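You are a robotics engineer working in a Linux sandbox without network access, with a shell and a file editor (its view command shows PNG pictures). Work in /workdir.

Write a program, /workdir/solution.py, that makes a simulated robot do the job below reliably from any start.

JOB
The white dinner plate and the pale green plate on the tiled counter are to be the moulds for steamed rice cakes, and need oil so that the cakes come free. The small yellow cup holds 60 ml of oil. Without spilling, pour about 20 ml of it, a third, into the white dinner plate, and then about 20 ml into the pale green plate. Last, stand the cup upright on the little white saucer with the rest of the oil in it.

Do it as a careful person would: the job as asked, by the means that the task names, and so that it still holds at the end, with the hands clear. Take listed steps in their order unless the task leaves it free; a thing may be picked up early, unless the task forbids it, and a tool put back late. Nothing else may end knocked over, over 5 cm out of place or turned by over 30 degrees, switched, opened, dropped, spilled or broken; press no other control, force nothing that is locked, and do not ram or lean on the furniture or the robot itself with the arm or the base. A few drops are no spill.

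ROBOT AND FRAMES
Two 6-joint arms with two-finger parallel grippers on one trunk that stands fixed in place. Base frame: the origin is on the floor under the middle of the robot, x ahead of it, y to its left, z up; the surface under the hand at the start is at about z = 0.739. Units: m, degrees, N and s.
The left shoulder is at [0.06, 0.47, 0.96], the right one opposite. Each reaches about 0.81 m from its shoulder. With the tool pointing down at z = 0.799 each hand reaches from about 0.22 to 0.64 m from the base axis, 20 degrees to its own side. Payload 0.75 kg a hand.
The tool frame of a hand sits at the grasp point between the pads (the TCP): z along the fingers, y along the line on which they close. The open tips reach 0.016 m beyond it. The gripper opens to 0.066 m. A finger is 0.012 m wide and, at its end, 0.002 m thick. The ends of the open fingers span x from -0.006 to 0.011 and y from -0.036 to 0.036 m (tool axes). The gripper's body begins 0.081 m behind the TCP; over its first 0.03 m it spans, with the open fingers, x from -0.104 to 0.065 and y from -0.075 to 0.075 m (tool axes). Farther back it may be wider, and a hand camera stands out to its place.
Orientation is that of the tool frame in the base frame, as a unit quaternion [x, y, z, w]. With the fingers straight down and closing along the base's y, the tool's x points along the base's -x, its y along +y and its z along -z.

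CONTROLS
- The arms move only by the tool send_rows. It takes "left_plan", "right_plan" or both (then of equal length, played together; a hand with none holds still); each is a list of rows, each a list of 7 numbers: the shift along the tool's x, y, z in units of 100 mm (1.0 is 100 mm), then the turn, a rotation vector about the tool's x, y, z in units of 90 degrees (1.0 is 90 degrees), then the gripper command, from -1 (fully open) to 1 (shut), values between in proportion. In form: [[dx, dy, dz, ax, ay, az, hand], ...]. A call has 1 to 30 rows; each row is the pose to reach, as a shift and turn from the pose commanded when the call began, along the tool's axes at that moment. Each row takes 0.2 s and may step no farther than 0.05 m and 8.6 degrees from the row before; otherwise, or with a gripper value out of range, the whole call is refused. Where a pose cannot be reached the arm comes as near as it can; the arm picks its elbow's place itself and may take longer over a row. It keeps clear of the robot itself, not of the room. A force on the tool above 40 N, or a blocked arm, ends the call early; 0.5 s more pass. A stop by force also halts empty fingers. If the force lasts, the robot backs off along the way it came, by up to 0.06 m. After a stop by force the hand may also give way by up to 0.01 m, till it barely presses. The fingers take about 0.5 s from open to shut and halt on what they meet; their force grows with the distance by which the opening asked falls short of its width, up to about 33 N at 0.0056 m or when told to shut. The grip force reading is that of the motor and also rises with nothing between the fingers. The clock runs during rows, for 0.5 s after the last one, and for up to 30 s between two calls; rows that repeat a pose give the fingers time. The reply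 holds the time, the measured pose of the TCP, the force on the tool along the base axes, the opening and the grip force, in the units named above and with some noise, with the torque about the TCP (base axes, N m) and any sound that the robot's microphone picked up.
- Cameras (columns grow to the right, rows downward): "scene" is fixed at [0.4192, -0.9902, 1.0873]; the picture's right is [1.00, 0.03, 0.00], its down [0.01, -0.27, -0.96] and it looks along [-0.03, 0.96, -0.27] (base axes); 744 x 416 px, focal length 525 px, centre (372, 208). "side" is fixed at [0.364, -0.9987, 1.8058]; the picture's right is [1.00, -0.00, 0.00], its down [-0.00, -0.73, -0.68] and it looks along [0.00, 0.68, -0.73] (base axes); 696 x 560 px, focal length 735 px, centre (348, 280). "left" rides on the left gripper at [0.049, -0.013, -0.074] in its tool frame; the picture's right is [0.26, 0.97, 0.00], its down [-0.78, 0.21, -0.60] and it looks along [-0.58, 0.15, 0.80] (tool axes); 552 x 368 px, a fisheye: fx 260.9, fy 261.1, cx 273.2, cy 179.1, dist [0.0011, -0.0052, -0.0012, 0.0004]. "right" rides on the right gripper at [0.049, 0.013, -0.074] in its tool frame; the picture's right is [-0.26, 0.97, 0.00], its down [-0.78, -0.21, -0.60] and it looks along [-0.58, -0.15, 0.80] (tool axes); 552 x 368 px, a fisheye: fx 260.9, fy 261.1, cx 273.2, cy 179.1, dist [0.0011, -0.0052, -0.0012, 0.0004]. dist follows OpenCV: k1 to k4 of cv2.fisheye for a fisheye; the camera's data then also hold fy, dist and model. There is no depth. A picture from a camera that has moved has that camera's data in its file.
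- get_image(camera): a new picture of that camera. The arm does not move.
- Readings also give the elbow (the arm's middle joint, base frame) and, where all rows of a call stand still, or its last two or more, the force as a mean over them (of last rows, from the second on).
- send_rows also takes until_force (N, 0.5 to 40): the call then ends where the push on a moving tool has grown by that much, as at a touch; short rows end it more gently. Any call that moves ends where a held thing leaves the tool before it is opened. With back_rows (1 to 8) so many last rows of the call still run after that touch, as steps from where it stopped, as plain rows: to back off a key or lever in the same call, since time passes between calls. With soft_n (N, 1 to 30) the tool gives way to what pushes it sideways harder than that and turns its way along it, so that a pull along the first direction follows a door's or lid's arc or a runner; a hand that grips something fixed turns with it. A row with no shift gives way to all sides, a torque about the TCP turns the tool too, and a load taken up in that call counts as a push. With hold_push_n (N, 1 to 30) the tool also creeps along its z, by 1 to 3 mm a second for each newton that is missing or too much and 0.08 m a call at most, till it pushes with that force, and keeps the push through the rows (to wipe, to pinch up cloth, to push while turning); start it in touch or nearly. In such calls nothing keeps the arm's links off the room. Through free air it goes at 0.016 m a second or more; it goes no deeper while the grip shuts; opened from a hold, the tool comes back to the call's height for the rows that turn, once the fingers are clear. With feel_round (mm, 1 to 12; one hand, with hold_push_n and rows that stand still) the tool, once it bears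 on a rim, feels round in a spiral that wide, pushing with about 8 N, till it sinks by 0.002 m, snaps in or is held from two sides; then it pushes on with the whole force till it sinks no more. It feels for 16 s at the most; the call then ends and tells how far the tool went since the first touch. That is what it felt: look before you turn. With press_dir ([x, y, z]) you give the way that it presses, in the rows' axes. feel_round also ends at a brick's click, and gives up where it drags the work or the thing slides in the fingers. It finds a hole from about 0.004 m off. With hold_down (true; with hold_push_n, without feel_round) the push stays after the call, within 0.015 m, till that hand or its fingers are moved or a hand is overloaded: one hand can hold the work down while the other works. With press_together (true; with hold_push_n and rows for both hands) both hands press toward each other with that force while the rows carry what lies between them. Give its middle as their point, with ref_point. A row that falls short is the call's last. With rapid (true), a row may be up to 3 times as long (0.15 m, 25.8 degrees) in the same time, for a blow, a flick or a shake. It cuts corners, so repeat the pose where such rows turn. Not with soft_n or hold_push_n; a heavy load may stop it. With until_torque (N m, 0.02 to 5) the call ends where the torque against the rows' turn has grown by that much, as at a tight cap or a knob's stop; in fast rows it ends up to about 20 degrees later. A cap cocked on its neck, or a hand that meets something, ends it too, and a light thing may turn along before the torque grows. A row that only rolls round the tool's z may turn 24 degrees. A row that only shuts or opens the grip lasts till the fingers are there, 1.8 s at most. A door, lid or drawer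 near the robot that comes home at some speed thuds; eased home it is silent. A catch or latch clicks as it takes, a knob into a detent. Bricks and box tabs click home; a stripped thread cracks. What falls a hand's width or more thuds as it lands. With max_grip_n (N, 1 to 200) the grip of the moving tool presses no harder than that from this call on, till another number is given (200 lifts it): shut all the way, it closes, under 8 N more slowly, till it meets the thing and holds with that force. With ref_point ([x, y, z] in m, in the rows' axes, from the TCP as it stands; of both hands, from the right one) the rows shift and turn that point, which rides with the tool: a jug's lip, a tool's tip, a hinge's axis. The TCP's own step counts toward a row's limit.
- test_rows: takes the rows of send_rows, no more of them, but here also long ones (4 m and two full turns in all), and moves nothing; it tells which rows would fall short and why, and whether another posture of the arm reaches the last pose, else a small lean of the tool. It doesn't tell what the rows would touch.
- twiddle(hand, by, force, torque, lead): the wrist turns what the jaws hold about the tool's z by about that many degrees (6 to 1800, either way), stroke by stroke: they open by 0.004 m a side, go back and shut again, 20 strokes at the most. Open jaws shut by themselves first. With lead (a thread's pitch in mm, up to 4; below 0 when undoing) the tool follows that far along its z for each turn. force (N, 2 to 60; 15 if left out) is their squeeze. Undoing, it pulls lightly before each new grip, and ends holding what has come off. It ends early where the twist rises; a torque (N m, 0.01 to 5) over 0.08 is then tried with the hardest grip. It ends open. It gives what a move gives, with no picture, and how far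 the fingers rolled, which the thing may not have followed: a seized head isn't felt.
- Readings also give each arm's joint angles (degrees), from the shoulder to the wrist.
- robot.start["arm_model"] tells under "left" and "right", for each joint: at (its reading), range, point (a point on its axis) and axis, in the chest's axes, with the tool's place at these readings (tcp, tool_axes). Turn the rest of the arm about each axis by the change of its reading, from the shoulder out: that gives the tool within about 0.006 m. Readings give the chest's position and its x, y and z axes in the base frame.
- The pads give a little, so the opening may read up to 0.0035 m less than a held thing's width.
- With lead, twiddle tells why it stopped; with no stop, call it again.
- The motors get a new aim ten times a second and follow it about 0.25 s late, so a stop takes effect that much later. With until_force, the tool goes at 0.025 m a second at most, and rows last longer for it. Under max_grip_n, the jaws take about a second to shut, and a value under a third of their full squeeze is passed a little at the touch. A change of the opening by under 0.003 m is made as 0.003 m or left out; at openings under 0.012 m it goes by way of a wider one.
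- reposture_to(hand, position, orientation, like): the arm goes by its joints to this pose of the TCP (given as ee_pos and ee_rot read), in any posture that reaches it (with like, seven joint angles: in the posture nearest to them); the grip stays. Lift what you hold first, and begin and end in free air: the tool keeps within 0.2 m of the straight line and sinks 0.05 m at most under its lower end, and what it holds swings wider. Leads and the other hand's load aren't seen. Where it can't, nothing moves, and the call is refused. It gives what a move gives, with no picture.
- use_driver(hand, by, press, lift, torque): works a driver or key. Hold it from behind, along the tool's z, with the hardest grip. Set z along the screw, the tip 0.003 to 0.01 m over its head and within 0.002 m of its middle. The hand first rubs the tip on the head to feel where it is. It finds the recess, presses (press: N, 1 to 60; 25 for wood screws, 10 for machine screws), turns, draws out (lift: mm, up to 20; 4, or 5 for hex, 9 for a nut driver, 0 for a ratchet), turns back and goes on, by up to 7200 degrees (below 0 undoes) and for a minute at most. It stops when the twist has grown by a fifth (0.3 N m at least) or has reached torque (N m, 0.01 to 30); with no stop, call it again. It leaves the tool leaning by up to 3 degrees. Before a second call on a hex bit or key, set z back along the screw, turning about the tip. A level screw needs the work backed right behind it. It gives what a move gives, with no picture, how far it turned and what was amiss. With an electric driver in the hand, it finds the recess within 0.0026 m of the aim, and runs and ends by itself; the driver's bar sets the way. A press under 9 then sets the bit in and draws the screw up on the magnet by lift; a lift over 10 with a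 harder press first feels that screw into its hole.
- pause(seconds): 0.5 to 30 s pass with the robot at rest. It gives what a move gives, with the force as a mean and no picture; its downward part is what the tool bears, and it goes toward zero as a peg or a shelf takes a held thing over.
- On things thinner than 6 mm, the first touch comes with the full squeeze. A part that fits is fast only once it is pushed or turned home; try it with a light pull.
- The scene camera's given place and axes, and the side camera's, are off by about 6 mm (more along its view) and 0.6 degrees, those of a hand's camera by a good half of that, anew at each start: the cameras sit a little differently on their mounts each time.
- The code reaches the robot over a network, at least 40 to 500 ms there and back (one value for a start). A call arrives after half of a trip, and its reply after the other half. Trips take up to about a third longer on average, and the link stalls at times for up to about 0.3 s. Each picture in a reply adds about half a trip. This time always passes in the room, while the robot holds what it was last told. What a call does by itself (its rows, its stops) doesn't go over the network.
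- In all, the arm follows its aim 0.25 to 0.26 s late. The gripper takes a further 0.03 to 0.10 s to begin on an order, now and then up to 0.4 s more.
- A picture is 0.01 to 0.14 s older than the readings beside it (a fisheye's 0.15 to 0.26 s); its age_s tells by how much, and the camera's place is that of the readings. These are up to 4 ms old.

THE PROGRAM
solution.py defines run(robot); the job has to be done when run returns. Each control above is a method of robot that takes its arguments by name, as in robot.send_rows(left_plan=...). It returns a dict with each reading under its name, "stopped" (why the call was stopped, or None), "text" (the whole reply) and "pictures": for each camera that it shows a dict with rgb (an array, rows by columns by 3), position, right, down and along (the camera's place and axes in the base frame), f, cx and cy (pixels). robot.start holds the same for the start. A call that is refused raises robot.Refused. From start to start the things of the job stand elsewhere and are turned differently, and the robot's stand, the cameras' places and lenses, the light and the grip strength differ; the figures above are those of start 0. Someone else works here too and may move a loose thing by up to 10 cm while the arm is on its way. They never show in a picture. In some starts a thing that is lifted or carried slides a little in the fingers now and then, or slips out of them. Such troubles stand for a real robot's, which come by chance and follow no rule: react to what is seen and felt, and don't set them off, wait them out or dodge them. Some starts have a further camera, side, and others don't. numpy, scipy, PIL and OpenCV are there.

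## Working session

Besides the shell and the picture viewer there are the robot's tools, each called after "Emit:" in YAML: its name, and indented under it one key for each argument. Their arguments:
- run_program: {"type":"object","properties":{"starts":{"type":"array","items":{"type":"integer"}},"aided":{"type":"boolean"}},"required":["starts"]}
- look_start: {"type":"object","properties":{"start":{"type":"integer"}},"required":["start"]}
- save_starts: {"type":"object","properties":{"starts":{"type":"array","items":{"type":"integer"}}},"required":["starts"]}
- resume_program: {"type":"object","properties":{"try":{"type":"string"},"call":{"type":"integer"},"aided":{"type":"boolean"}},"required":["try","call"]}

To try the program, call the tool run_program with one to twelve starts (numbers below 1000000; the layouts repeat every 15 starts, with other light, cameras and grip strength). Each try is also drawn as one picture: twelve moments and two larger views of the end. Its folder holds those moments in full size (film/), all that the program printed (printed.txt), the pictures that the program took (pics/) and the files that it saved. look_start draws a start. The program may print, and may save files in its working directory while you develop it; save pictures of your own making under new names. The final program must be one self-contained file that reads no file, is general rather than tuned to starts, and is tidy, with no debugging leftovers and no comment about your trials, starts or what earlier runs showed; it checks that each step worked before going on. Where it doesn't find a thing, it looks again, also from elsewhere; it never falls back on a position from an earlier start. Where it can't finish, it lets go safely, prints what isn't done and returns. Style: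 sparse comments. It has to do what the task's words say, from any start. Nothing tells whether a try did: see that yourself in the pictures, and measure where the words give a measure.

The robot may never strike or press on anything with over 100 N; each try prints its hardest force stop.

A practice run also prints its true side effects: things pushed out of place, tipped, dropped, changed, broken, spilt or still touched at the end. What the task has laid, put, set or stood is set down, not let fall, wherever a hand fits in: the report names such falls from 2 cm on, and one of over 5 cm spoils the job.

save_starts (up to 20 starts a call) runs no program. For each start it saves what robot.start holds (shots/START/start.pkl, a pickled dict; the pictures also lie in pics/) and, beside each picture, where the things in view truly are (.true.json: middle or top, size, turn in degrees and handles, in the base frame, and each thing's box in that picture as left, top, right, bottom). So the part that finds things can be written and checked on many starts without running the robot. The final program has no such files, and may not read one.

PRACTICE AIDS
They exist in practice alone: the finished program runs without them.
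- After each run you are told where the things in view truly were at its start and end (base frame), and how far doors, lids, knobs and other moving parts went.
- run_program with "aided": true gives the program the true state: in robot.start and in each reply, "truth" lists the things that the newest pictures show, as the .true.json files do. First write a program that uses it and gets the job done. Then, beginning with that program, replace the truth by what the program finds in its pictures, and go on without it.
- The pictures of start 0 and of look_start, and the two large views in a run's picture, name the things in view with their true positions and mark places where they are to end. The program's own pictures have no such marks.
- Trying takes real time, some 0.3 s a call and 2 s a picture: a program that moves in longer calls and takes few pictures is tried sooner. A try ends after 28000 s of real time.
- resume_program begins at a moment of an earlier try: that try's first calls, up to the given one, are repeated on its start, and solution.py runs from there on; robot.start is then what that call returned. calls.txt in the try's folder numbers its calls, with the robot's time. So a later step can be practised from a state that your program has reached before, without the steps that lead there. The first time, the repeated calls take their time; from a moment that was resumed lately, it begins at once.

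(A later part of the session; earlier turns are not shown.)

```bash
cd /workdir && grep -n "def look" -A22 src/f_arm.py | head -80; wc -l src/*.py
```

```text
80:    def look(self, picture=None):
81-        if picture is None:
82-            reply = self.robot.get_image(camera=self.side)
83-            picture = reply["pictures"][self.side]
84-            self.read(reply)
85-            self.check_hold()
86-        view = View(picture, self.gain)
87-        axes = view.axes @ self.mount[1].T
88-        view.arm, view.q = self, self.linkage.joints(view.position - axes @ self.mount[0], axes)
89-        self.aim(view)
90-        return view
91-
92-    def aim(self, view):
93-        """Set a view's camera by the errors as now known."""
94-        view.tool = position, axes = self.linkage.pose(view.q + self.errors[:6])
95-        view.position = position + axes @ (self.mount[0] + self.errors[6:9])
96-        view.axes = axes @ turn(self.errors[9:12]) @ self.mount[1]
97-        if self.hold is not None:
98-            view.held = position + axes @ self.hold[0], axes @ self.hold[1]
99-
100-    def strain(self, position, axes):
101-        """A cost that grows near the joints' limits and is infinite beyond them."""
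102-        q = self.joints(position, axes)
   79 src/a_head.py
  145 src/b_view.py
   82 src/c_dish.py
  152 src/d_cup.py
   44 src/e_kin.py
  215 src/f_arm.py
  112 src/g_chart.py
   24 src/h_oil.py
  517 src/i_job.py
 1370 total
```

```bash
cd /workdir && cat src/i_job.py
```

```text
FACINGS = np.arange(-180, 180, 10) * DEG
LEANS = np.array([-25, -18, -12, -6, 0, 4, 8, 12, 16, 20, 24, 28, 32, 36, 40, 45]) * DEG
OFFSETS = np.array([-55, -50, -45, -35, -20, 0, 20, 35, 45, 50, 55, 130, 140, 155, 180, 205, 220, 230]) * DEG
# Places of the right hand from which to look: position, bearing of the view, lean. The first is its rest.
LOOKOUTS = [((0.38, -0.37, 1.04), 80, -10), ((0.34, -0.22, 1.00), 55, -10), ((0.33, -0.12, 1.00), 0, 0),
            ((0.44, -0.05, 1.00), 85, -10), ((0.32, -0.22, 0.98), -15, 5)]


def lean_of(hold):
    return np.arctan2(-hold[1][0], -hold[1][2])


def is_shallow(hold):
    return (hold[0] - PINCH) @ hold[1] < 0.6 * GRASP_DEPTH


def slipped(hold, angle, slide):
    """A hold after the cup has slid out and pivoted between the pads."""
    pivot = turn((0, angle, 0))
    return PINCH + pivot @ (hold[0] - slide * hold[1] - PINCH), pivot @ hold[1]


def use_cost(lean, offsets, goal):
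    """How ill a hold suits its use; offsets are those of the handle from the tool's x."""
    if goal not in PLATES:
        return 0.5 * (lean / (30 * DEG)) ** 2
    barred = (np.abs(wrap(offsets)) > 137 * DEG) | (not -14 * DEG < lean < 16 * DEG)
    return np.where(barred, np.inf, 0.3 * ((lean - 3 * DEG) / (10 * DEG)) ** 2)


def grasp_cost(lean, offsets, goal):
    """A pinch close beside the handle is best: the cup is then balanced on it and stays upright if it slides."""
    behind = np.cos(offsets) < 0
    askew = np.abs(wrap(offsets + np.pi * behind))
    widest = np.where(behind, 51, 56) * DEG - 0.6 * np.maximum(np.where(behind, -lean, lean), 0)
    imbalance = np.minimum((5.5 - askew / (10 * DEG)) ** 2, 5) * (0.1 if goal == "saucer" else 1)
    return np.where(askew < widest, imbalance, np.inf) + use_cost(lean, offsets, goal)


class Job:
    """The steps of the job, and what is known of the things and the oil."""

    def __init__(self, robot):
        self.robot = robot
        self.chart = Chart()
        self.arms = [Arm(robot, side, self.chart.errors(side)) for side in ("right", "left")]
        self.unchecked_mounts = set(self.arms)
        self.overviews = []
        self.handle = None
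        self.oil = self.share = self.last_tip = None
        self.poured = dict.fromkeys(PLATES, 0.0)
        self.tilt_error = dict.fromkeys(self.arms, 1.5 * DEG)

    def holder(self):
        return next((arm for arm in self.arms if arm.hold is not None), None)

    def look(self, arm, picture=None):
        view = arm.look(picture)
        self.chart.drift(arm.side)
        if arm in self.unchecked_mounts and arm.grip < 0 and self.chart.enter_fingertips(view):
            self.unchecked_mounts.remove(arm)
        return view

    def sight_dish(self, view, name):
        """Find a dish, near its last place if it has one; gives the middle of its rim."""
        known, place = name in self.chart.known, self.chart.place(name)
        regions = [(place, (0.025, 0.025), 2), (place, (0.14, 0.14), 2)] if known else [((0.5, 0), (0.22, 0.44), 4)]
        fits = [fit_dish(view, name, middle) for region in regions for middle in dish_candidates(view, name, *region)]
        for dish in sorted(fits, key=lambda dish: -dish["seen"] * dish["fits"] ** 4):
            if is_dish(dish, known and np.linalg.norm(dish["middle"] - place) < 0.035):
                middle = self.chart.enter_point(view, name, dish["middle"], dish["cover"])
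                if middle is not None:
                    return middle
        return None

    def sight_cup(self, view):
        """Find the cup where it stands, and its handle; gives the middle of its rim."""
        guesses = yellow_places(view)[:2]
        if "cup" in self.chart.known and np.linalg.norm(self.chart.place("cup") - view.position) < 0.25:
            guesses.insert(0, self.chart.place("cup"))
        for guess in guesses:
            cup = track_cup(view, [(guess, UP)], 0.024)
            if not is_cup(cup) or angle_between(cup["axis"], UP) > 15 * DEG:
                continue
            votes, outward = handle_votes(view, cup)
            ray, axis = cup["middle"] - view.position, cup["axis"] @ view.axes
            middle, distance = ray @ view.axes, np.linalg.norm(ray)
            if self.chart.enter_point(view, "cup", cup["middle"], cup["cover"]) is None:
                continue
            if distance < 0.25 and self.chart.heights["cup"] < COUNTER + CUP_HEIGHT + 0.001:
                self.chart.enter_up(view, view.axes @ axis, 2 * DEG)
            if self.handle is not None:
                votes = votes + np.maximum(outward @ heading(self.handle), 0) ** 30
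            if votes.max() > 2 or distance < 0.25:
                self.handle = bearing(outward[votes.argmax()])
            return view.position + view.axes @ middle
        return None

    def glimpse_cup(self, view):
        """Place the cup by its colour alone; tells whether it shows."""
        places = yellow_places(view)
        if places and ("cup" not in self.chart.known or np.linalg.norm(places[0] - self.chart.place("cup")) > 0.04):
            self.chart.put("cup", places[0])
        return bool(places)

    def overview(self, arm, names, picture=None):
        """Take a picture and give those of the things that it shows."""
        view = self.look(arm, picture)
        self.overviews.append(view)
        found = {name for name in DISHES if name in names and self.sight_dish(view, name) is not None}
        if "cup" in names and (self.sight_cup(view) is not None or self.glimpse_cup(view)):
            found.add("cup")
        return found

    def go_to_lookout(self, arm, number):
        position, towards, lean = LOOKOUTS[number]
        mirror = 1 if arm.side == "right" else -1
        place = np.array(position) * (1, mirror, 1)
        if number or not arm.parked:
            arm.move(stance(hold_at(lean * DEG), place, mirror * towards * DEG + np.pi))
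        arm.parked = number == 0

    def park(self, arm):
        if arm.hold is None:
            self.go_to_lookout(arm, 0)

    def make_room(self, arm):
        self.park(self.arms[arm is self.arms[0]])

    def search(self, names):
        """Look from one place after another, with the free hands, till these things are seen."""
        missing = set(names)
        free = [arm for arm in self.arms if arm.hold is None]
        if self.holder():
            self.stand_aside(self.holder())
        for number in range(len(LOOKOUTS)):
            for arm in free:
                self.make_room(arm)
                self.go_to_lookout(arm, number)
                missing -= self.overview(arm, missing)
                if not missing:
                    return
            self.chart.known -= missing
        raise Unfinished(f"the {' and the '.join(sorted(missing))} could not be found")

    def stand_aside(self, arm):
        """Carry the cup to the arm's own side of the counter."""
        place = arm.linkage.shoulder * (1, 0.85, 0) + (0.35, 0, COUNTER + CUP_HEIGHT + 1.2 * CARRY)
        strain = arm.strain(*stance(arm.hold, place, FACINGS)) - 0.1 * np.cos(FACINGS - arm.facing())
        self.carry(arm, stance(arm.hold, place, FACINGS[strain.argmin()]))

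    def survey(self):
        for arm in self.arms:
            self.overview(arm, THINGS, self.robot.start["pictures"].get(arm.side))
        for arm in self.arms:
            self.park(arm)
        for arm in self.arms:
            self.overview(arm, THINGS)
        if len(self.chart.known) < len(THINGS):
            self.search(set(THINGS) - self.chart.known)

    def spots(self):
        """Places on the bare counter where the cup may stand, and how near each is to trouble."""
        for view in self.overviews:
            view.arm.aim(view)
        front = counter_front(self.overviews[:6])
        x, y = np.meshgrid(np.arange(0.3, 0.505, 0.015), np.arange(-0.18, 0.185, 0.015))
        places = np.column_stack([x.ravel(), y.ravel(), np.full(x.size, COUNTER + CUP_HEIGHT)])
        room = np.minimum(self.clearance(places) - 0.045, places[:, 0] - front - 0.045)
        return places[room > 0], 2 * np.clip(1 - room[room > 0] / 0.035, 0, 1) ** 2

    def clearance(self, points):
        return np.min([np.linalg.norm((points - self.chart.place(name))[..., :2], axis=-1) - radius
                       for name, (radius, _) in DISHES.items()], 0)

    def seat(self):
        """Where the rim of the cup will be on the saucer."""
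        return flat(self.chart.place("saucer")) + (COUNTER + SAUCER_FLOOR + CUP_HEIGHT) * UP

    def goal_costs(self, arm, hold, goal):
        """For each facing, the cost of using this hold at a dish."""
        if goal == "saucer":
            return arm.effort(hold, self.seat(), FACINGS)
        plate = self.chart.place(goal)
        strain = np.max([arm.strain(*pouring(hold, plate, FACINGS, tilt * DEG)) for tilt in range(0, 70, 8)], 0)
        # The hand comes down low beside the plate; the front and middle of the counter have room for it.
        hand = plate - 0.15 * heading(FACINGS)
        return strain + np.sum(np.clip((np.abs(hand[:, :2]) - (0.41, abs(plate[1]))) / (0.06, 0.12), 0, None) ** 2, 1)

    def grasp_costs(self, arm, places, handles, goal, onward):
        """Costs by lean, place and offset of taking the cup there; onward(hold) is the cost of what follows."""
        costs = np.full((len(LEANS), len(places), len(OFFSETS)), np.inf)
        for row, lean in zip(costs, LEANS):
            cost = grasp_cost(lean, OFFSETS, goal)
            if np.isfinite(cost.min()):
                cost = cost + onward(hold_at(lean))
            if np.isfinite(cost.min()):
                row[:] = cost + arm.effort(hold_at(lean), places[:, None], handles[:, None] - OFFSETS)
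        return costs

    def direct_costs(self, arm, places, handles, goal):
        return self.grasp_costs(arm, places, handles, goal, lambda hold: self.goal_costs(arm, hold, goal).min())

    def gap(self, places):
        """How far places are from the farther shoulder."""
        return np.max([np.linalg.norm((places - arm.linkage.shoulder)[:, :2], axis=1) for arm in self.arms], 0)

    def plan_grasp(self, goal):
        """The arm, hold and facing for the cup: one that serves the goal, or else one to bring it nearer."""
        place = self.chart.place("cup")[None]
        handle = np.array([np.pi if self.handle is None else self.handle])
        spots, risk = self.spots()
        between = spots[np.argsort(self.gap(spots) + 0.02 * risk)[:12], None]
        costs = np.array([[self.direct_costs(arm, place, handle, goal),
                           2.5 + self.grasp_costs(arm, place, handle, None,
                                                  lambda hold: arm.effort(hold, between, FACINGS).min(initial=np.inf))]
                          for arm in self.arms])
        if not np.isfinite(costs.min()):
            raise Unfinished("the cup is out of reach")
        number, _, lean, _, offset = np.unravel_index(costs.argmin(), costs.shape)
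        return self.arms[number], hold_at(LEANS[lean]), handle[0] - OFFSETS[offset]

    def plan_spot(self, arm, goal):
        """Where and how to set the cup down so that a hand can take it again for the goal."""
        spots, risk = self.spots()
        handles = FACINGS + arm.offset
        crowded = self.clearance(spots[:, None] + 0.058 * heading(handles)) < 0.02
        costs = np.where(crowded, np.inf, arm.effort(arm.hold, spots[:, None], FACINGS) + risk[:, None])
        costs += 0.05 * (1 - np.cos(FACINGS - arm.facing()))
        spot, facing = np.nonzero(np.isfinite(costs))
        if len(spot) == 0:
            raise Unfinished("there is no room on the counter for the cup")
        onward = 10 + 50 * self.gap(spots[spot])
        for taker in self.arms if goal else ():
            onward = np.minimum(onward, self.direct_costs(taker, spots[spot], handles[facing], goal).min((0, 2)))
        best = np.argmin(costs[spot, facing] + onward)
        return spots[spot[best]], FACINGS[facing[best]]

    def hold_serves(self, arm, goal):
        cost = self.goal_costs(arm, arm.hold, goal).min() + use_cost(lean_of(arm.hold), arm.offset, goal)
        return np.isfinite(cost) and not is_shallow(arm.hold)

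    def take(self, goal):
        """Get the cup into a hand that can bring it to this dish, by way of the counter where need be."""
        for _ in range(10):
            if not any(np.isfinite(self.goal_costs(arm, hold_at(lean), goal).min() + use_cost(lean, 0.0, goal))
                       for arm in self.arms for lean in LEANS):
                raise Unfinished(f"the {goal} is out of reach")
            arm = self.holder()
            if arm is None:
                self.pick_up(goal)
            elif self.hold_serves(arm, goal):
                return arm
            else:
                self.put_aside(arm, goal)
        raise Unfinished(f"no hand could take the cup for the {goal}")

    def pick_up(self, goal):
        for _ in range(6):
            arm, hold, facing = self.plan_grasp(goal)
            place = planned = self.chart.place("cup")
            offset = None if self.handle is None else self.handle - facing
            self.make_room(arm)
            for height in (0.10, 0.05):
                arm.move(backed_off(stance(hold, place + 0.3 * (height - 0.05) * heading(facing), facing), height))
                view = self.look(arm)
                place = self.sight_cup(view)
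                if (place is None or offset is None or np.linalg.norm(place - planned) > 0.03
                        or abs(wrap(self.handle - facing - offset)) > 11 * DEG):
                    break
                facing = self.handle - offset
                if not np.isfinite(arm.effort(hold, place, facing)):
                    break
            else:
                return self.close_on(arm, hold, place, facing)
            if height < 0.10:
                arm.move(backed_off(arm.pose(), 0.05))
            if place is None:
                self.glimpse_cup(view)
                if np.linalg.norm(self.chart.place("cup") - planned) < 0.04:
                    self.search(["cup"])
        raise Unfinished("the cup is not to be seen standing upright")

    def close_on(self, arm, hold, place, facing):
        for tolerance in (0.003, 0.004, 0.006):
            arm.settle(stance(hold, place, facing), 0.0025, 0.06)
            position, axes = arm.pose()
            seen = self.cup_in_hand(self.look(arm), ((place - position) @ axes, UP @ axes))
            if seen is None or np.linalg.norm(seen[0] - hold[0]) > 0.015:
                raise Upset("the cup is not between the fingers")
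            place = position + axes @ seen[0]
            if np.abs(seen[0] - hold[0]).max() < tolerance:
                break
        else:
            raise Upset("the fingers could not be set round the cup")
        arm.set_grip(1, max_grip_n=3)
        arm.set_grip(1, max_grip_n=30)
        if not 0.044 < arm.width < 0.054:
            raise Upset("the fingers missed the cup")
        position, axes = arm.pose()
        arm.hold, arm.offset = ((place - position) @ axes * (1, 0, 1), UP @ axes), wrap(self.handle - facing)
        self.chart.heights["cup"] = COUNTER + CUP_HEIGHT
        arm.settle(stance(arm.hold, place + CARRY * UP, facing), 0.007, 0.07)
        self.watch(arm)
        if is_shallow(arm.hold) and np.isfinite(arm.effort(arm.hold, place, facing)):
            self.set_down(arm, place, facing)

    def cup_in_hand(self, view, hold):
        """The cup's pose in the tool frame, sought near a guess and then wherever it may have slipped."""
        position, axes = view.tool
        for angles, slides in (((0, -6, 6), (0,)), (range(-24, 25, 8), (0, 0.012, 0.024))):
            holds = [slipped(hold, angle * DEG, slide) for slide in slides for angle in angles]
            cup = track_cup(view, [(position + axes @ middle, axes @ axis) for middle, axis in holds], 0.012)
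            if is_cup(cup):
                return (cup["middle"] - position) @ axes, cup["axis"] @ axes
        return None

    def watch(self, arm):
        """Take a picture, see how the cup now sits in the fingers, and right it if it leans."""
        view = self.look(arm)
        arm.hold = self.cup_in_hand(view, arm.hold) or arm.hold
        arm.aim(view)
        if angle_between(view.held[1], UP) > 6 * DEG:
            arm.move(stance(arm.hold, view.held[0], arm.facing()))
        return view

    def carry(self, arm, goal):
        """Carry the cup to a pose, making sure before each dish on the way that it has not slid down."""
        position, axes = arm.pose()
        lack = COUNTER + CUP_HEIGHT + CARRY - (position + axes @ arm.hold[0])[2]
        if lack > 0.005:
            arm.move((position + lack * UP, axes))
        width = arm.width
        poses = list(map(arm.route(arm.pose(), goal, arm.hold[0])[0], np.linspace(0, 1, 50)))
        places = np.array([position + axes @ arm.hold[0] for position, axes in poses])
        near = self.clearance(places) < 0.04
        for last_clear in np.flatnonzero(near[1:] & ~near[:-1]):
            if np.linalg.norm(places[last_clear] - places[0]) > 0.025:
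                arm.move(poses[last_clear])
            # The cup is wider toward its rim.
            if arm.width > width + 0.0007:
                raise Upset("the cup slid in the fingers")
        arm.move(goal)

    def put_aside(self, arm, goal):
        self.make_room(arm)
        self.overview(self.arms[arm is self.arms[0]], DISHES)
        for _ in range(3):
            place, facing = self.plan_spot(arm, goal)
            self.carry(arm, stance(arm.hold, place + CARRY * UP, facing))
            view = self.watch(arm)
            for name in DISHES:
                self.sight_dish(view, name)
            if self.clearance(place) > 0.036:
                return self.set_down(arm, place, facing)
        raise Upset("the dishes leave no room for the cup")

    def set_down(self, arm, place, facing):
        """Lower the cup till it sinks no more, let go and draw back."""
        heights = []
        for rise in np.arange(0.014, -0.03, -0.004):
            goal = stance(arm.hold, place + rise * UP, facing)
            arm.move(goal, 0.015 if heights else 0.04, learn=False)
            heights.append(arm.pose()[0][2])
            if len(heights) > 2 and heights[-3] - heights[-1] < 0.003 and heights[-1] - goal[0][2] > 0.004:
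                break
        else:
            raise Upset("the cup met nothing to stand on")
        arm.relax()
        position, axes = arm.pose()
        self.chart.put("cup", position + axes @ arm.hold[0])
        self.chart.heights["cup"] = place[2]
        self.handle = facing + arm.offset
        arm.set_grip(1, max_grip_n=2)
        self.let_go(arm)

    def let_go(self, arm):
        arm.hold = None
        arm.set_grip(-1)
        position, axes = arm.pose()
        if position[2] < COUNTER + 0.12:
            arm.move(backed_off((position, axes), 0.085), 0.1)

    def gauge(self, arm):
        """The oil in the held cup, in millilitres, or None."""
        readings = []
        for _ in range(4):
            view = self.watch(arm)
            depth = oil_depth(view, view.held)
            if depth is not None and oil_under(depth) < (self.oil or np.inf) + 3:
                readings.append(oil_under(depth))
            if len(readings) > 1 and abs(readings[-1] - readings[-2]) < 1.5:
                return np.mean(readings[-2:])
        return np.median(readings) if readings else None

    def take_stock(self, arm):
        """Gauge the oil; what has gone in the last tip is in that plate, and shows how true the tilt was."""
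        left = self.gauge(arm)
        if self.last_tip:
            tipper, hold, plate, aim = self.last_tip
            left = left or aim
            if arm is tipper and angle_between(hold[1], arm.hold[1]) < 1.5 * DEG:
                self.tilt_error[arm] += np.clip(tilt_leaving(aim) - tilt_leaving(left), -3 * DEG, 3 * DEG)
            self.poured[plate] += self.oil - left
        self.oil, self.last_tip = left or self.oil or FULL_ML, None
        self.share = self.share or (PORTION_ML + self.oil / 3) / 2

    def come_over(self, dish):
        """Bring the cup over a dish that is seen to be there; gives the arm, its facing and the dish's middle."""
        stayed = False
        for _ in range(6):
            arm = self.take(dish)
            self.make_room(arm)
            best = np.argmin(self.goal_costs(arm, arm.hold, dish) + 0.05 * (1 - np.cos(FACINGS - arm.facing())))
            facing, planned = FACINGS[best], self.chart.place(dish)
            self.carry(arm, pouring(arm.hold, planned, facing, 0.0) if dish in PLATES
                       else stance(arm.hold, self.seat() + (CARRY - 0.005) * UP, facing))
            middle = self.sight_dish(self.watch(arm), dish)
            if is_shallow(arm.hold) or np.isinf(self.goal_costs(arm, arm.hold, dish)[best]):
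                continue
            if middle is None and stayed:
                return arm, facing, planned
            if middle is None:
                self.search([dish])
                stayed = np.linalg.norm(self.chart.place(dish) - planned) < 0.015
            elif np.linalg.norm(flat(middle - planned)) < 0.02:
                return arm, facing, middle
        raise Unfinished(f"the cup could not be brought over the {dish}")

    def tip(self, arm, plate, facing, tilt):
        """Tip the cup over a plate, let the oil run, and set it upright again."""
        arm.move(pouring(arm.hold, plate, facing, 0.0))
        onset = min(tilt_leaving(self.oil), tilt) - 3 * DEG
        times = np.cumsum([0, onset / (20 * DEG), (tilt - onset) / (10 * DEG)])
        tilts = np.interp(ramp(times[-1], 0.5) * times[-1], times, (0, onset, tilt))
        arm.follow([pouring(arm.hold, plate, facing, angle) for angle in tilts])
        arm.wait(3.0)
        arm.follow([pouring(arm.hold, plate, facing, tilt * (1 - share)) for share in ramp(tilt / (28 * DEG), 0.5)])
        # The film on the cup's wall has to run back before the oil is gauged.
        arm.wait(8.0)

    def pour(self, plate):
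        for _ in range(6):
            self.take_stock(self.take(plate))
            owed = self.share - self.poured[plate]
            if owed < 1.6:
                return
            aim = self.oil - owed + 0.3
            if aim < 5:
                raise Unfinished("too little oil is left in the cup")
            arm, facing, _ = self.come_over(plate)
            self.last_tip = arm, arm.hold, plate, aim
            self.tip(arm, self.chart.place(plate), facing, tilt_leaving(aim) + self.tilt_error[arm])
        raise Unfinished(f"too little oil ran into the {plate}")

    def stand_on_saucer(self):
        arm, facing, middle = self.come_over("saucer")
        # The handle reaches over the saucer's rim, so the cup stands a little off the middle.
        self.set_down(arm, flat(middle) + self.seat()[2] * UP - 0.008 * heading(facing + arm.offset), facing)
        for _ in range(3):
            view = self.look(arm)
            place = self.sight_cup(view)
            self.sight_dish(view, "saucer")
            if place is not None and np.linalg.norm(flat(place - self.chart.place("saucer"))) < 0.028:
                return
            arm.move(backed_off(arm.pose(), 0.02))
        raise Upset("the cup does not stand on the saucer")

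    def regain(self):
        """After a mishap, bring the hands to where a step can begin."""
        for arm in self.arms:
            position, axes = arm.pose()
            if arm.hold is not None:
                place = position + axes @ arm.hold[0]
                arm.move(stance(arm.hold, flat(place) + max(place[2], COUNTER + CUP_HEIGHT + CARRY) * UP, arm.facing()))
                self.watch(arm)
            elif not arm.parked:
                if arm.grip > 0:
                    self.chart.put("cup", position)
                    self.handle = None
                self.let_go(arm)

    def persist(self, step, *arguments):
        for attempt in range(5):
            try:
                if attempt:
                    self.regain()
                return step(*arguments)
            except Upset as upset:
                trouble = upset
        raise Unfinished(str(trouble))

    def withdraw(self):
        """Leave the cup standing and take both hands away."""
        if self.holder():
            self.regain()
            self.put_aside(self.holder(), None)
        for arm in self.arms:
            self.park(arm)


def run(robot):
    job = Job(robot)
    steps = [("finding the things", job.survey), ("oil in the dinner plate", job.pour, "dinner plate"),
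             ("oil in the green plate", job.pour, "green plate"), ("the cup on the saucer", job.stand_on_saucer)]
    try:
        while steps:
            job.persist(*steps[0][1:])
            steps.pop(0)
    except (Unfinished, robot.Refused) as trouble:
        print(f"Not done: {', '.join(step[0] for step in steps)}. Reason: {trouble}.")
    try:
        job.persist(job.withdraw)
    except (Unfinished, robot.Refused) as trouble:
        print(f"The hands could not be taken clear: {trouble}.")
```

```bash
cd /workdir && cat src/f_arm.py src/a_head.py src/h_oil.py; cat build.sh devlog.py
```

```text
LIMITS = np.array([[-170, 170], [12, 160], [22, 155], [-165, 165], [14, 120], [-165, 165]]) * DEG
EASE = np.array([10, 10, 25, 30, 16, 30]) * DEG
ROW_TIME = 0.2
# How far each joint trails its command when it moves backward and forward.
LAG = np.array([[-0.15, -0.5, -0.4, -0.3, -0.4, -0.2], [0.15, 1.25, 0.4, 0.3, 0.2, 0.2]]) * DEG


class Unfinished(Exception):
    """The job cannot be carried on."""


class Upset(Exception):
    """A step went wrong and has to be begun again."""


def hold_at(lean):
    """The cup's pose in the tool frame for a grasp that leans toward the camera's side."""
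    axis = np.array([-np.sin(lean), 0.0, -np.cos(lean)])
    return PINCH + (GRASP_DEPTH - 0.007 * abs(axis[0])) * axis, axis


def stance(hold, place, facing, tilt=0.0):
    """Tool poses with the held cup's rim at place, the tool's x along facing, and the cup tipped away from it."""
    middle, axis = hold
    side = unit(np.cross(axis, [1.0, 0.0, 0.0]))
    tilt = np.asarray(tilt)[..., None]
    top, level = np.broadcast_arrays(UP * np.cos(tilt) - heading(facing) * np.sin(tilt), heading(facing + np.pi / 2))
    axes = np.stack([np.cross(level, top), level, top], -1) @ np.array([np.cross(side, axis), side, axis])
    return place - axes @ middle, axes


def backed_off(pose, height):
    """A pose drawn back along the fingers till it is so much higher."""
    position, axes = pose
    return position + axes[:, 2] * height / min(axes[2, 2], -0.7), axes


def ramp(seconds, ease):
    """Shares of a way for each row, with a gentle start and end."""
    total = seconds + ease if seconds > ease else 2 * np.sqrt(seconds * ease)
    count = max(int(np.ceil(total / ROW_TIME)), 2)
    time = (np.arange(count) + 0.5) * ROW_TIME
    speed = np.minimum(np.minimum(time, time[::-1]), ease)
    return np.cumsum(speed) / speed.sum()


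class Arm:
    """One arm with its camera. Its poses are corrected by errors: six joint offsets, the camera's shift and turn."""

    def __init__(self, robot, side, errors):
        self.robot, self.side, self.errors = robot, side, errors
        self.linkage = Linkage(robot.start["arm_model"][side], np.array(robot.start["chest position"]))
        self.read(robot.start)
        self.command = self.q.copy()
        self.grip = -1.0
        self.hold = self.offset = None
        self.parked = False
        self.learnt_lag = np.zeros((2, 6))
        view = View(robot.start["pictures"][side])
        position, axes = self.linkage.pose(self.q)
        self.gain = view.gain
        self.mount = axes.T @ (view.position - position), axes.T @ view.axes

    def read(self, reply):
        axes = Rotation.from_quat(reply[self.side + "_ee_rot"]).as_matrix()
        self.q = self.linkage.joints(np.array(reply[self.side + "_ee_pos"]), axes)
        self.width = reply[self.side + "_grip_width"]

    def pose(self):
        return self.linkage.pose(self.q + self.errors[:6])

    def facing(self):
        return bearing(self.pose()[1][:, 1]) + np.pi / 2

    def joints(self, position, axes):
        return self.linkage.joints(position, axes) - self.errors[:6]

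    def look(self, picture=None):
        if picture is None:
            reply = self.robot.get_image(camera=self.side)
            picture = reply["pictures"][self.side]
            self.read(reply)
            self.check_hold()
        view = View(picture, self.gain)
        axes = view.axes @ self.mount[1].T
        view.arm, view.q = self, self.linkage.joints(view.position - axes @ self.mount[0], axes)
        self.aim(view)
        return view

    def aim(self, view):
        """Set a view's camera by the errors as now known."""
        view.tool = position, axes = self.linkage.pose(view.q + self.errors[:6])
        view.position = position + axes @ (self.mount[0] + self.errors[6:9])
        view.axes = axes @ turn(self.errors[9:12]) @ self.mount[1]
        if self.hold is not None:
            view.held = position + axes @ self.hold[0], axes @ self.hold[1]

    def strain(self, position, axes):
        """A cost that grows near the joints' limits and is infinite beyond them."""
        q = self.joints(position, axes)
        room = np.minimum(q - LIMITS[:, 0], LIMITS[:, 1] - q) / EASE
        return np.where(room.min(-1) > 0, np.sum(np.clip(1 - room, 0, 1) ** 2, -1), np.inf)

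    def effort(self, hold, place, facing):
        """The strain of standing the cup at a place and lifting it there."""
        return np.maximum(*(self.strain(*stance(hold, place + rise * UP, facing)) for rise in (0, CARRY)))

    def inward(self, place):
        return bearing(place - self.linkage.shoulder) + np.pi

    def within_reach(self, position, axes):
        wrist = position - self.linkage.hand * axes[:, 2] - self.linkage.shoulder
        most = np.sqrt((self.linkage.upper + self.linkage.fore - 0.004) ** 2 - wrist[2] ** 2)
        return position - unit(flat(wrist)) * max(np.linalg.norm(wrist[:2]) - most, 0), axes

    def send(self, path, **options):
        """Play joint commands as rows."""
        position, axes = self.linkage.pose(self.command)
        rows = []
        for q in path:
            goal = self.linkage.pose(q)
            rows.append([*(axes.T @ (goal[0] - position) * 10), *(rotvec_of(axes.T @ goal[1]) * 2 / np.pi), self.grip])
        reply = self.robot.send_rows(**{self.side + "_plan": np.array(rows).tolist()}, **options)
        self.read(reply)
        self.command = path[-1]
        trouble = reply["stopped"] or next((key for key in reply if "out of reach" in key), None)
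        if trouble:
            self.command = self.q.copy()
        self.check_hold()
        if trouble:
            raise Upset(f"the {self.side} arm was stopped ({trouble})")

    def check_hold(self):
        if self.hold is not None and self.width < 0.043:
            self.hold = None
            raise Upset("the cup slipped out of the fingers")

    def wait(self, seconds):
        self.read(self.robot.pause(seconds=seconds))
        self.check_hold()

    def lag(self, q):
        """The shoulder trails more when it lifts a long reach or the cup."""
        reach = self.linkage.upper * np.cos(q[1]) + self.linkage.fore * np.cos(q[1] - q[2])
        lag = LAG + self.learnt_lag
        lag[1, 1] += (3.3 * (reach - 0.5) + 1.5 * reach * (self.hold is not None)) * DEG
        return lag

    def relax(self):
        """Stop pressing on what the hand has met."""
        self.send(np.linspace(self.command, self.q + LAG.mean(0), 3)[1:])

    def follow(self, poses, learn=True):
        """Go through poses, leading each joint by its lag."""
        path = np.array([self.joints(*self.within_reach(*pose)) for pose in poses])
        lead, last, commands = self.command - self.q, self.q, [self.command]
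        run = np.zeros(6)
        for q in path:
            step = np.where(np.abs(q - last) > 0.3 * DEG / len(path), q - last, 0)
            run = np.where(run * step < 0, step, run + step)
            wanted = np.select([run < 0, run > 0], self.lag(q), lead)
            lead, last = lead + np.clip(wanted - lead, -1.0 * DEG, 1.0 * DEG), q
            commands += self.steps(commands[-1], q + lead)
        for first in range(1, len(commands), 30):
            self.send(commands[first:first + 30])
        if learn:
            change = np.clip(self.command - self.q - self.lag(self.q), -0.6 * DEG, 0.6 * DEG)
            self.learnt_lag += 0.5 * change * np.array([run < -0.4 * DEG, run > 0.4 * DEG])

    def steps(self, start, end):
        """Joint commands from start to end, none of them too far for one row."""
        (here, axes), (there, goal) = self.linkage.pose(start), self.linkage.pose(end)
        size = max(np.linalg.norm(there - here) / 0.048, np.linalg.norm(rotvec_of(axes.T @ goal)) / (8.4 * DEG),
                   np.abs(end - start).max() / (14 * DEG))
        return list(np.linspace(start, end, int(size) + 2)[1:])

    def route(self, start, end, pivot):
        """A way between two poses on which the pivot goes straight and the wrist does not wind up."""
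        points = [position + axes @ pivot for position, axes in (start, end)]
        facings = [self.inward(position) + wrap(bearing(axes[:, 1]) + np.pi / 2 - self.inward(position))
                   for position, axes in (start, end)]
        first, last = (turn(-facing * UP) @ pose[1] for facing, pose in zip(facings, (start, end)))
        tip = rotvec_of(first.T @ last)

        def pose(share):
            axes = turn(np.interp(share, (0, 1), facings) * UP) @ first @ turn(share * tip)
            return points[0] + share * (points[1] - points[0]) - axes @ pivot, axes

        return pose, np.hypot(facings[1] - facings[0], np.linalg.norm(tip))

    def move(self, goal, speed=None, spin=38 * DEG, learn=True):
        self.parked = False
        loaded = self.hold is not None
        speed = speed or (0.11 if loaded else 0.2)
        ease = 0.8 if loaded else 0.5
        start = self.pose()
        pose, angle = self.route(start, goal, self.hold[0] if loaded else np.zeros(3))
        seconds = max(np.linalg.norm(goal[0] - start[0]) / speed, angle / spin)
        legs = int(seconds / (28 * ROW_TIME - ease)) + 1
        for leg in range(legs):
            self.follow([pose((leg + share) / legs) for share in ramp(seconds / legs, ease)], learn)

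    def settle(self, goal, tolerance, speed=None):
        """Move, and make up for what the joints' friction has left."""
        self.move(goal, speed)
        for _ in range(3):
            if np.linalg.norm(self.pose()[0] - self.within_reach(*goal)[0]) < tolerance:
                break
            self.move(goal, 0.05)

    def set_grip(self, grip, **options):
        self.grip = grip
        self.send([self.command] * 3, **options)
"""Pour a third of the oil into each of two plates and stand the cup on the saucer."""
import cv2
import numpy as np
from scipy import ndimage
from scipy.signal import fftconvolve
from scipy.spatial.transform import Rotation

DEG = np.pi / 180
UP = np.array([0.0, 0.0, 1.0])
COUNTER = 0.739
FULL_ML = 60.0
PORTION_ML = 20.0

# Rim radius and rim height of the dishes.
DISHES = {"dinner plate": (0.096, 0.0205), "green plate": (0.080, 0.0225), "saucer": (0.045, 0.0215)}
PLATES = ("dinner plate", "green plate")
SAUCER_FLOOR = 0.009

# The cup's frame sits in the middle of its rim, z up. Profiles are (radius, z).
CUP_HEIGHT = 0.055
RIM = np.array([[25.5, -1.5], [23.4, 0.0], [21.4, -1.25]]) / 1000
FOOT = np.array([[24.0, 4.0], [23.0, 1.2], [20.5, 0.0]]) / 1000
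TAPER = 0.03
INNER_DEPTH = 0.050
LIP_BEAD = 0.0017
HANDLE = np.array([[30, -11], [36, -11], [42, -11], [48, -12], [53, -15], [57, -20], [58.5, -26],
                   [57, -32], [53, -37], [48, -40], [42, -41], [36, -41], [30, -41]]) / 1000

# Points of the hand, in the tool frame.
PINCH = np.array([0.004, 0.0, 0.010])
FINGERTIP = np.array([0.0087, 0.0336, 0.016])
HOUSING = np.array([-0.104, 0.0, -0.081])

GRASP_DEPTH = 0.032
CARRY = 0.034


def heading(angle):
    angle = np.asarray(angle, float)
    return np.stack([np.cos(angle), np.sin(angle), np.zeros_like(angle)], -1)


def bearing(vector):
    return np.arctan2(vector[1], vector[0])


def wrap(angle):
    return (angle + np.pi) % (2 * np.pi) - np.pi


def unit(vectors):
    return vectors / np.maximum(np.linalg.norm(vectors, axis=-1, keepdims=True), 1e-12)


def turn(rotvec):
    return cv2.Rodrigues(np.asarray(rotvec, float))[0]


def rotvec_of(matrix):
    return Rotation.from_matrix(matrix).as_rotvec()


def swing(start, end):
    """The least rotation that takes one unit vector to another."""
    axis = np.cross(start, end)
    return turn(unit(axis) * np.arctan2(np.linalg.norm(axis), start @ end))


def angle_between(a, b):
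    return np.arctan2(np.linalg.norm(np.cross(a, b)), a @ b)


def twist(start, end, axis):
    return np.arctan2(np.sum(np.cross(start, end) * axis, -1), np.sum(start * end, -1))


def flat(vector):
    return np.array([vector[0], vector[1], 0.0])



def oil_under(depth, tilt=0.0):
    """Millilitres in the cup under a surface that crosses its axis this far below the rim."""
    depths = (np.arange(200) + 0.5) * INNER_DEPTH / 200
    radii = RIM[2, 0] - TAPER * depths
    cut = np.clip((depth - depths) / max(np.tan(tilt), 0.02) / radii, -1, 1)
    return 1e6 * INNER_DEPTH * np.mean(radii ** 2 * (np.arccos(cut) - cut * np.sqrt(1 - cut ** 2)))


def tilt_leaving(millilitres):
    """The tilt at which the cup keeps so much."""
    tilts = np.arange(5, 80) * DEG
    kept = np.array([oil_under(RIM[1, 0] * np.tan(tilt) - LIP_BEAD / np.cos(tilt), tilt) for tilt in tilts])
    return np.interp(-millilitres, -kept, tilts)


def pouring(hold, plate, facing, tilt):
    """Tool poses with the cup's lip and foot over the plate's middle, as low as the cup and the hand allow."""
    height = CUP_HEIGHT * np.cos(tilt) + np.interp(tilt, (0, 30 * DEG), (0.014, 0.008))
    lip = plate - 0.012 * heading(facing) + height * UP
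    position, axes = stance(hold, lip + RIM[0, 0] * (heading(facing) * np.cos(tilt) + UP * np.sin(tilt)), facing, tilt)
    lowest = (position + axes @ HOUSING)[..., 2:]
    return position + np.maximum(plate[2] + 0.012 - lowest, 0) * UP, axes
#!/bin/bash
# build.sh [final | extra files...]
cd /workdir
python3 - "$@" <<'PY'
import glob, sys
text = "\n\n\n".join(open(f).read().strip("\n") for f in sorted(glob.glob("src/*.py"))) + "\n"
if sys.argv[1:] != ["final"]:
    text += "".join(open(f).read() for f in [*sys.argv[1:], "devlog.py"])
open("solution.py", "w").write(text)
PY
python3 -m py_compile solution.py && wc -l solution.py


# ---- development logging ----
import pickle, time as _time, traceback as _tb, sys as _sys
_LOG, _OUT, _S = [], [], {"truth": {}, "n": 0, "calls": 0, "t": 0, "pic": {}}
_TN = {'dinner plate': 'dinner plate', 'green plate': 'cake plate', 'saucer': 'dipping saucer', 'cup': 'small cup'}
def _r(a, k=1000, d=1): return str(np.round(np.asarray(a, float) * k, d).tolist()).replace(',', '')
def _say(*a): _OUT.append(f"{_S['calls']:3d} {_S['t']:6.1f} " + ' '.join(str(x) for x in a))
def _true(name):
    t = _S["truth"].get(_TN[name])
    if t is None: return None
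    return np.array(t['centre']) + .0275 * UP - .019 * heading(t['yaw'] * DEG) if name == 'cup' else np.array([*t['centre'][:2], COUNTER + DISHES[name][1]])
class _Robot:
    def __init__(s, r):
        s.r = r; s.start = r.start; s.Refused = r.Refused; s.note(r.start)
    def note(s, r):
        for t in r.get('truth', []): _S["truth"][t['name']] = t
        _S['t'] = r.get('t', _S['t'])
    def __getattr__(s, name):
        def call(**kw):
            t = _time.time(); r = getattr(s.r, name)(**kw); _S['calls'] += 1; s.note(r)
            if name == 'get_image': _S['n'] += 1
            _LOG.append(dict(kind='call', name=name, call=_S['calls'], kw=kw, real=_time.time() - t,
                             reply={k: v for k, v in r.items() if k not in ('pictures', 'text')}))
            odd = {k: v for k, v in r.items() if v is not None and not k.startswith(('left_', 'right_', 'chest', 'truth', 'text', 'pictures', 'taken', 'left joints', 'right joints')) and k != 't'}
            if odd: _say('!!', name, str(odd)[:400])
            return r
        return call
def _wrap(cls, name, after=None, before=None):
    f = getattr(cls, name) if cls else globals()[name]
    def g(*a, **k):
        if before: before(*a, **k)
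        try: r = f(*a, **k)
        except (Upset, Unfinished) as e:
            if not getattr(e, 'told', 0): e.told = 1; _say('EXC', name, repr(e))
            raise
        if after: after(r, *a, **k)
        return r
    setattr(cls, name, g) if cls else globals().__setitem__(name, g)
def _follow(r, arm, poses, learn=True):
    p, R = arm.pose(); g = arm.within_reach(*poses[-1])
    _say(f'  move {arm.side} n={len(poses)} to', _r(g[0], d=0), 'err', _r(p - g[0]), _r(rotvec_of(R @ g[1].T), 1 / DEG), 'q', _r(arm.q, 1 / DEG, 0), 'lead', _r(arm.command - arm.q, 1 / DEG), 'w', arm.width)
    _LOG.append(dict(kind='move', call=_S['calls'], side=arm.side, path=np.array([arm.joints(*arm.within_reach(*x)) for x in poses]), q=arm.q.copy(), command=arm.command.copy(), loaded=arm.hold is not None, learn=learn))
_wrap(Arm, 'follow', _follow)
def _look(view, arm, picture=None):
    view.n = 0 if picture else _S['n']
    t = _S['truth'].get('small cup')
    _say(f'pic {view.n} {arm.side}', _sys._getframe(3).f_code.co_name, t and (t['centre'], t['yaw'], t.get('tilt')))
    _LOG.append(dict(kind='look', n=view.n, call=_S['calls'], side=arm.side, q=view.q, errors=arm.errors.copy(), mount=arm.mount, gain=arm.gain, hold=arm.hold, truth=dict(_S['truth']),
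                     places={n: _S['job'].chart.place(n) for n in _S['job'].chart.known} if 'job' in _S else {}))
_wrap(Arm, 'look', _look)
def _point(r, chart, view, name, point, doubt):
    doubt = np.sqrt(np.trace(doubt)) * 1e3
    t = _true(name)
    _say(f'    {name} seen', _r(point, d=0), 'REJECTED' if r is None else _r(r, d=0), '' if t is None else f'raw err {_r(point - t, d=0)} err {_r((point if r is None else r) - t, d=0)} map {_r((chart.place(name) - t)[:2], d=0)}', f'sd {doubt:.1f}', 'dq', _r(view.arm.errors[:6], 1 / DEG))
def _before_point(chart, view, name, point, doubt):
    _LOG.append(dict(kind='point', n=view.n, side=view.arm.side, q=view.q, name=name, local=(point - view.position) @ view.axes, doubt=doubt, true=_true(name), loaded=view.arm.hold is not None))
_wrap(Chart, 'enter_point', _point, _before_point)
_wrap(Chart, 'enter_up', lambda r, chart, view, up, doubt: _say('    up', _r(up[:2], 1 / DEG), r, 'dq', _r(view.arm.errors[:6], 1 / DEG)),
      lambda chart, view, up, doubt: _LOG.append(dict(kind='up', n=view.n, side=view.arm.side, q=view.q, local=up @ view.axes, loaded=view.arm.hold is not None)))
_wrap(Chart, 'enter_fingertips', lambda r, chart, view: _say('    tips', r, _r(view.arm.errors[6:9])))
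_wrap(Chart, 'put', lambda r, chart, name, place: _say('    put', name, _r(place, d=0)))
_wrap(Job, 'cup_in_hand', lambda r, job, view, hold: _say('    in hand', r and (_r(r[0]), _r(r[1][:2], 1 / DEG)), 'guess', _r(hold[0]), _r(hold[1][:2], 1 / DEG)))
_wrap(None, 'oil_depth', lambda r, view, cup: _say('    level', r and f"{oil_under(r):.1f}"))
_wrap(Job, 'sight_cup', lambda r, job, view: _say('    cup', r is not None, 'handle', job.handle is not None and round(wrap(job.handle) / DEG)))
_wrap(Job, 'plan_grasp', lambda r, job, goal: _say('PLAN grasp', goal, r[0].side, 'lean', round(lean_of(r[1]) / DEG), 'facing', round(wrap(r[2]) / DEG), 'handle', job.handle is not None and round(wrap(job.handle) / DEG)))
_wrap(Job, 'plan_spot', lambda r, job, arm, goal: _say('PLAN spot', goal, _r(r[0], d=0), round(r[1] / DEG), 'front', _r(counter_front(job.overviews[:6]), d=0)))
_wrap(Job, 'tip', None, lambda job, arm, plate, facing, tilt: _say('TIP', arm.side, f'facing {facing / DEG:.0f} tilt {tilt / DEG:.1f} oil {job.oil:.1f} err {job.tilt_error[arm] / DEG:.1f}'))
_wrap(Job, 'pour', lambda r, job, plate: _say('POURED', job.poured, job.oil))
_wrap(Job, 'take_stock', lambda r, job, arm: _say('STOCK', f'oil {job.oil:.1f}', {k: round(float(v), 1) for k, v in job.poured.items()}))
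_wrap(Job, 'search', None, lambda job, names: _say('SEARCH', names))
_wrap(Job, 'set_down', None, lambda job, arm, place, facing: _say('SET DOWN', _r(place, d=0)))
_wrap(Job, 'close_on', None, lambda job, arm, hold, place, facing: _say('CLOSE ON', _r(place, d=0)))
_wrap(Job, 'come_over'); _wrap(Job, 'persist'); _wrap(Job, 'take')
_wrap(Job, '__init__', lambda r, job, robot: _S.__setitem__('job', job))
_run = run
def run(robot):
    t = _time.time()
    try: _run(_Robot(robot))
    except Exception: _say(_tb.format_exc()); print(_tb.format_exc()[-600:])
    finally:
        _say('END', f'real {_time.time() - t:.0f}')
        job = _S['job']
        print('poured', {k: round(float(v), 1) for k, v in job.poured.items()}, 'left', job.oil and round(float(job.oil), 1), f"t {_S['t']} real {_time.time() - t:.0f}", [l[11:90] for l in _OUT if 'EXC' in l or 'SEARCH' in l or '!!' in l][:5])
        open('trace.txt', 'w').write('\n'.join(_OUT) + '\n'); pickle.dump(_LOG, open('log.pkl', 'wb'))
```

```bash
cd /workdir && cat ed.py; ls -d */ | head -30; ls tries 2>/dev/null | tail -20; cat tr.sh
```

```text
def sub(f,a,b):
    f='/workdir/src/'+f if '/' not in f else f
    s=open(f).read(); assert s.count(a)==1,(f,s.count(a),a); open(f,'w').write(s.replace(a,b,1))
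__pycache__/
pics/
runs/
shots/
src/
src_old1/
src_old2/
src_old3/
start0/
v/
#!/bin/bash
# tr.sh run start from to : compact trace
awk -v a=$3 -v b=$4 '$1>=a && $1<=b' runs/$1_start$2/trace.txt | grep -v '    up \|tips' | sed 's/\.0\b//g; s/  */ /g; s/np.float64//g' | cut -c1-${5:-170}
```

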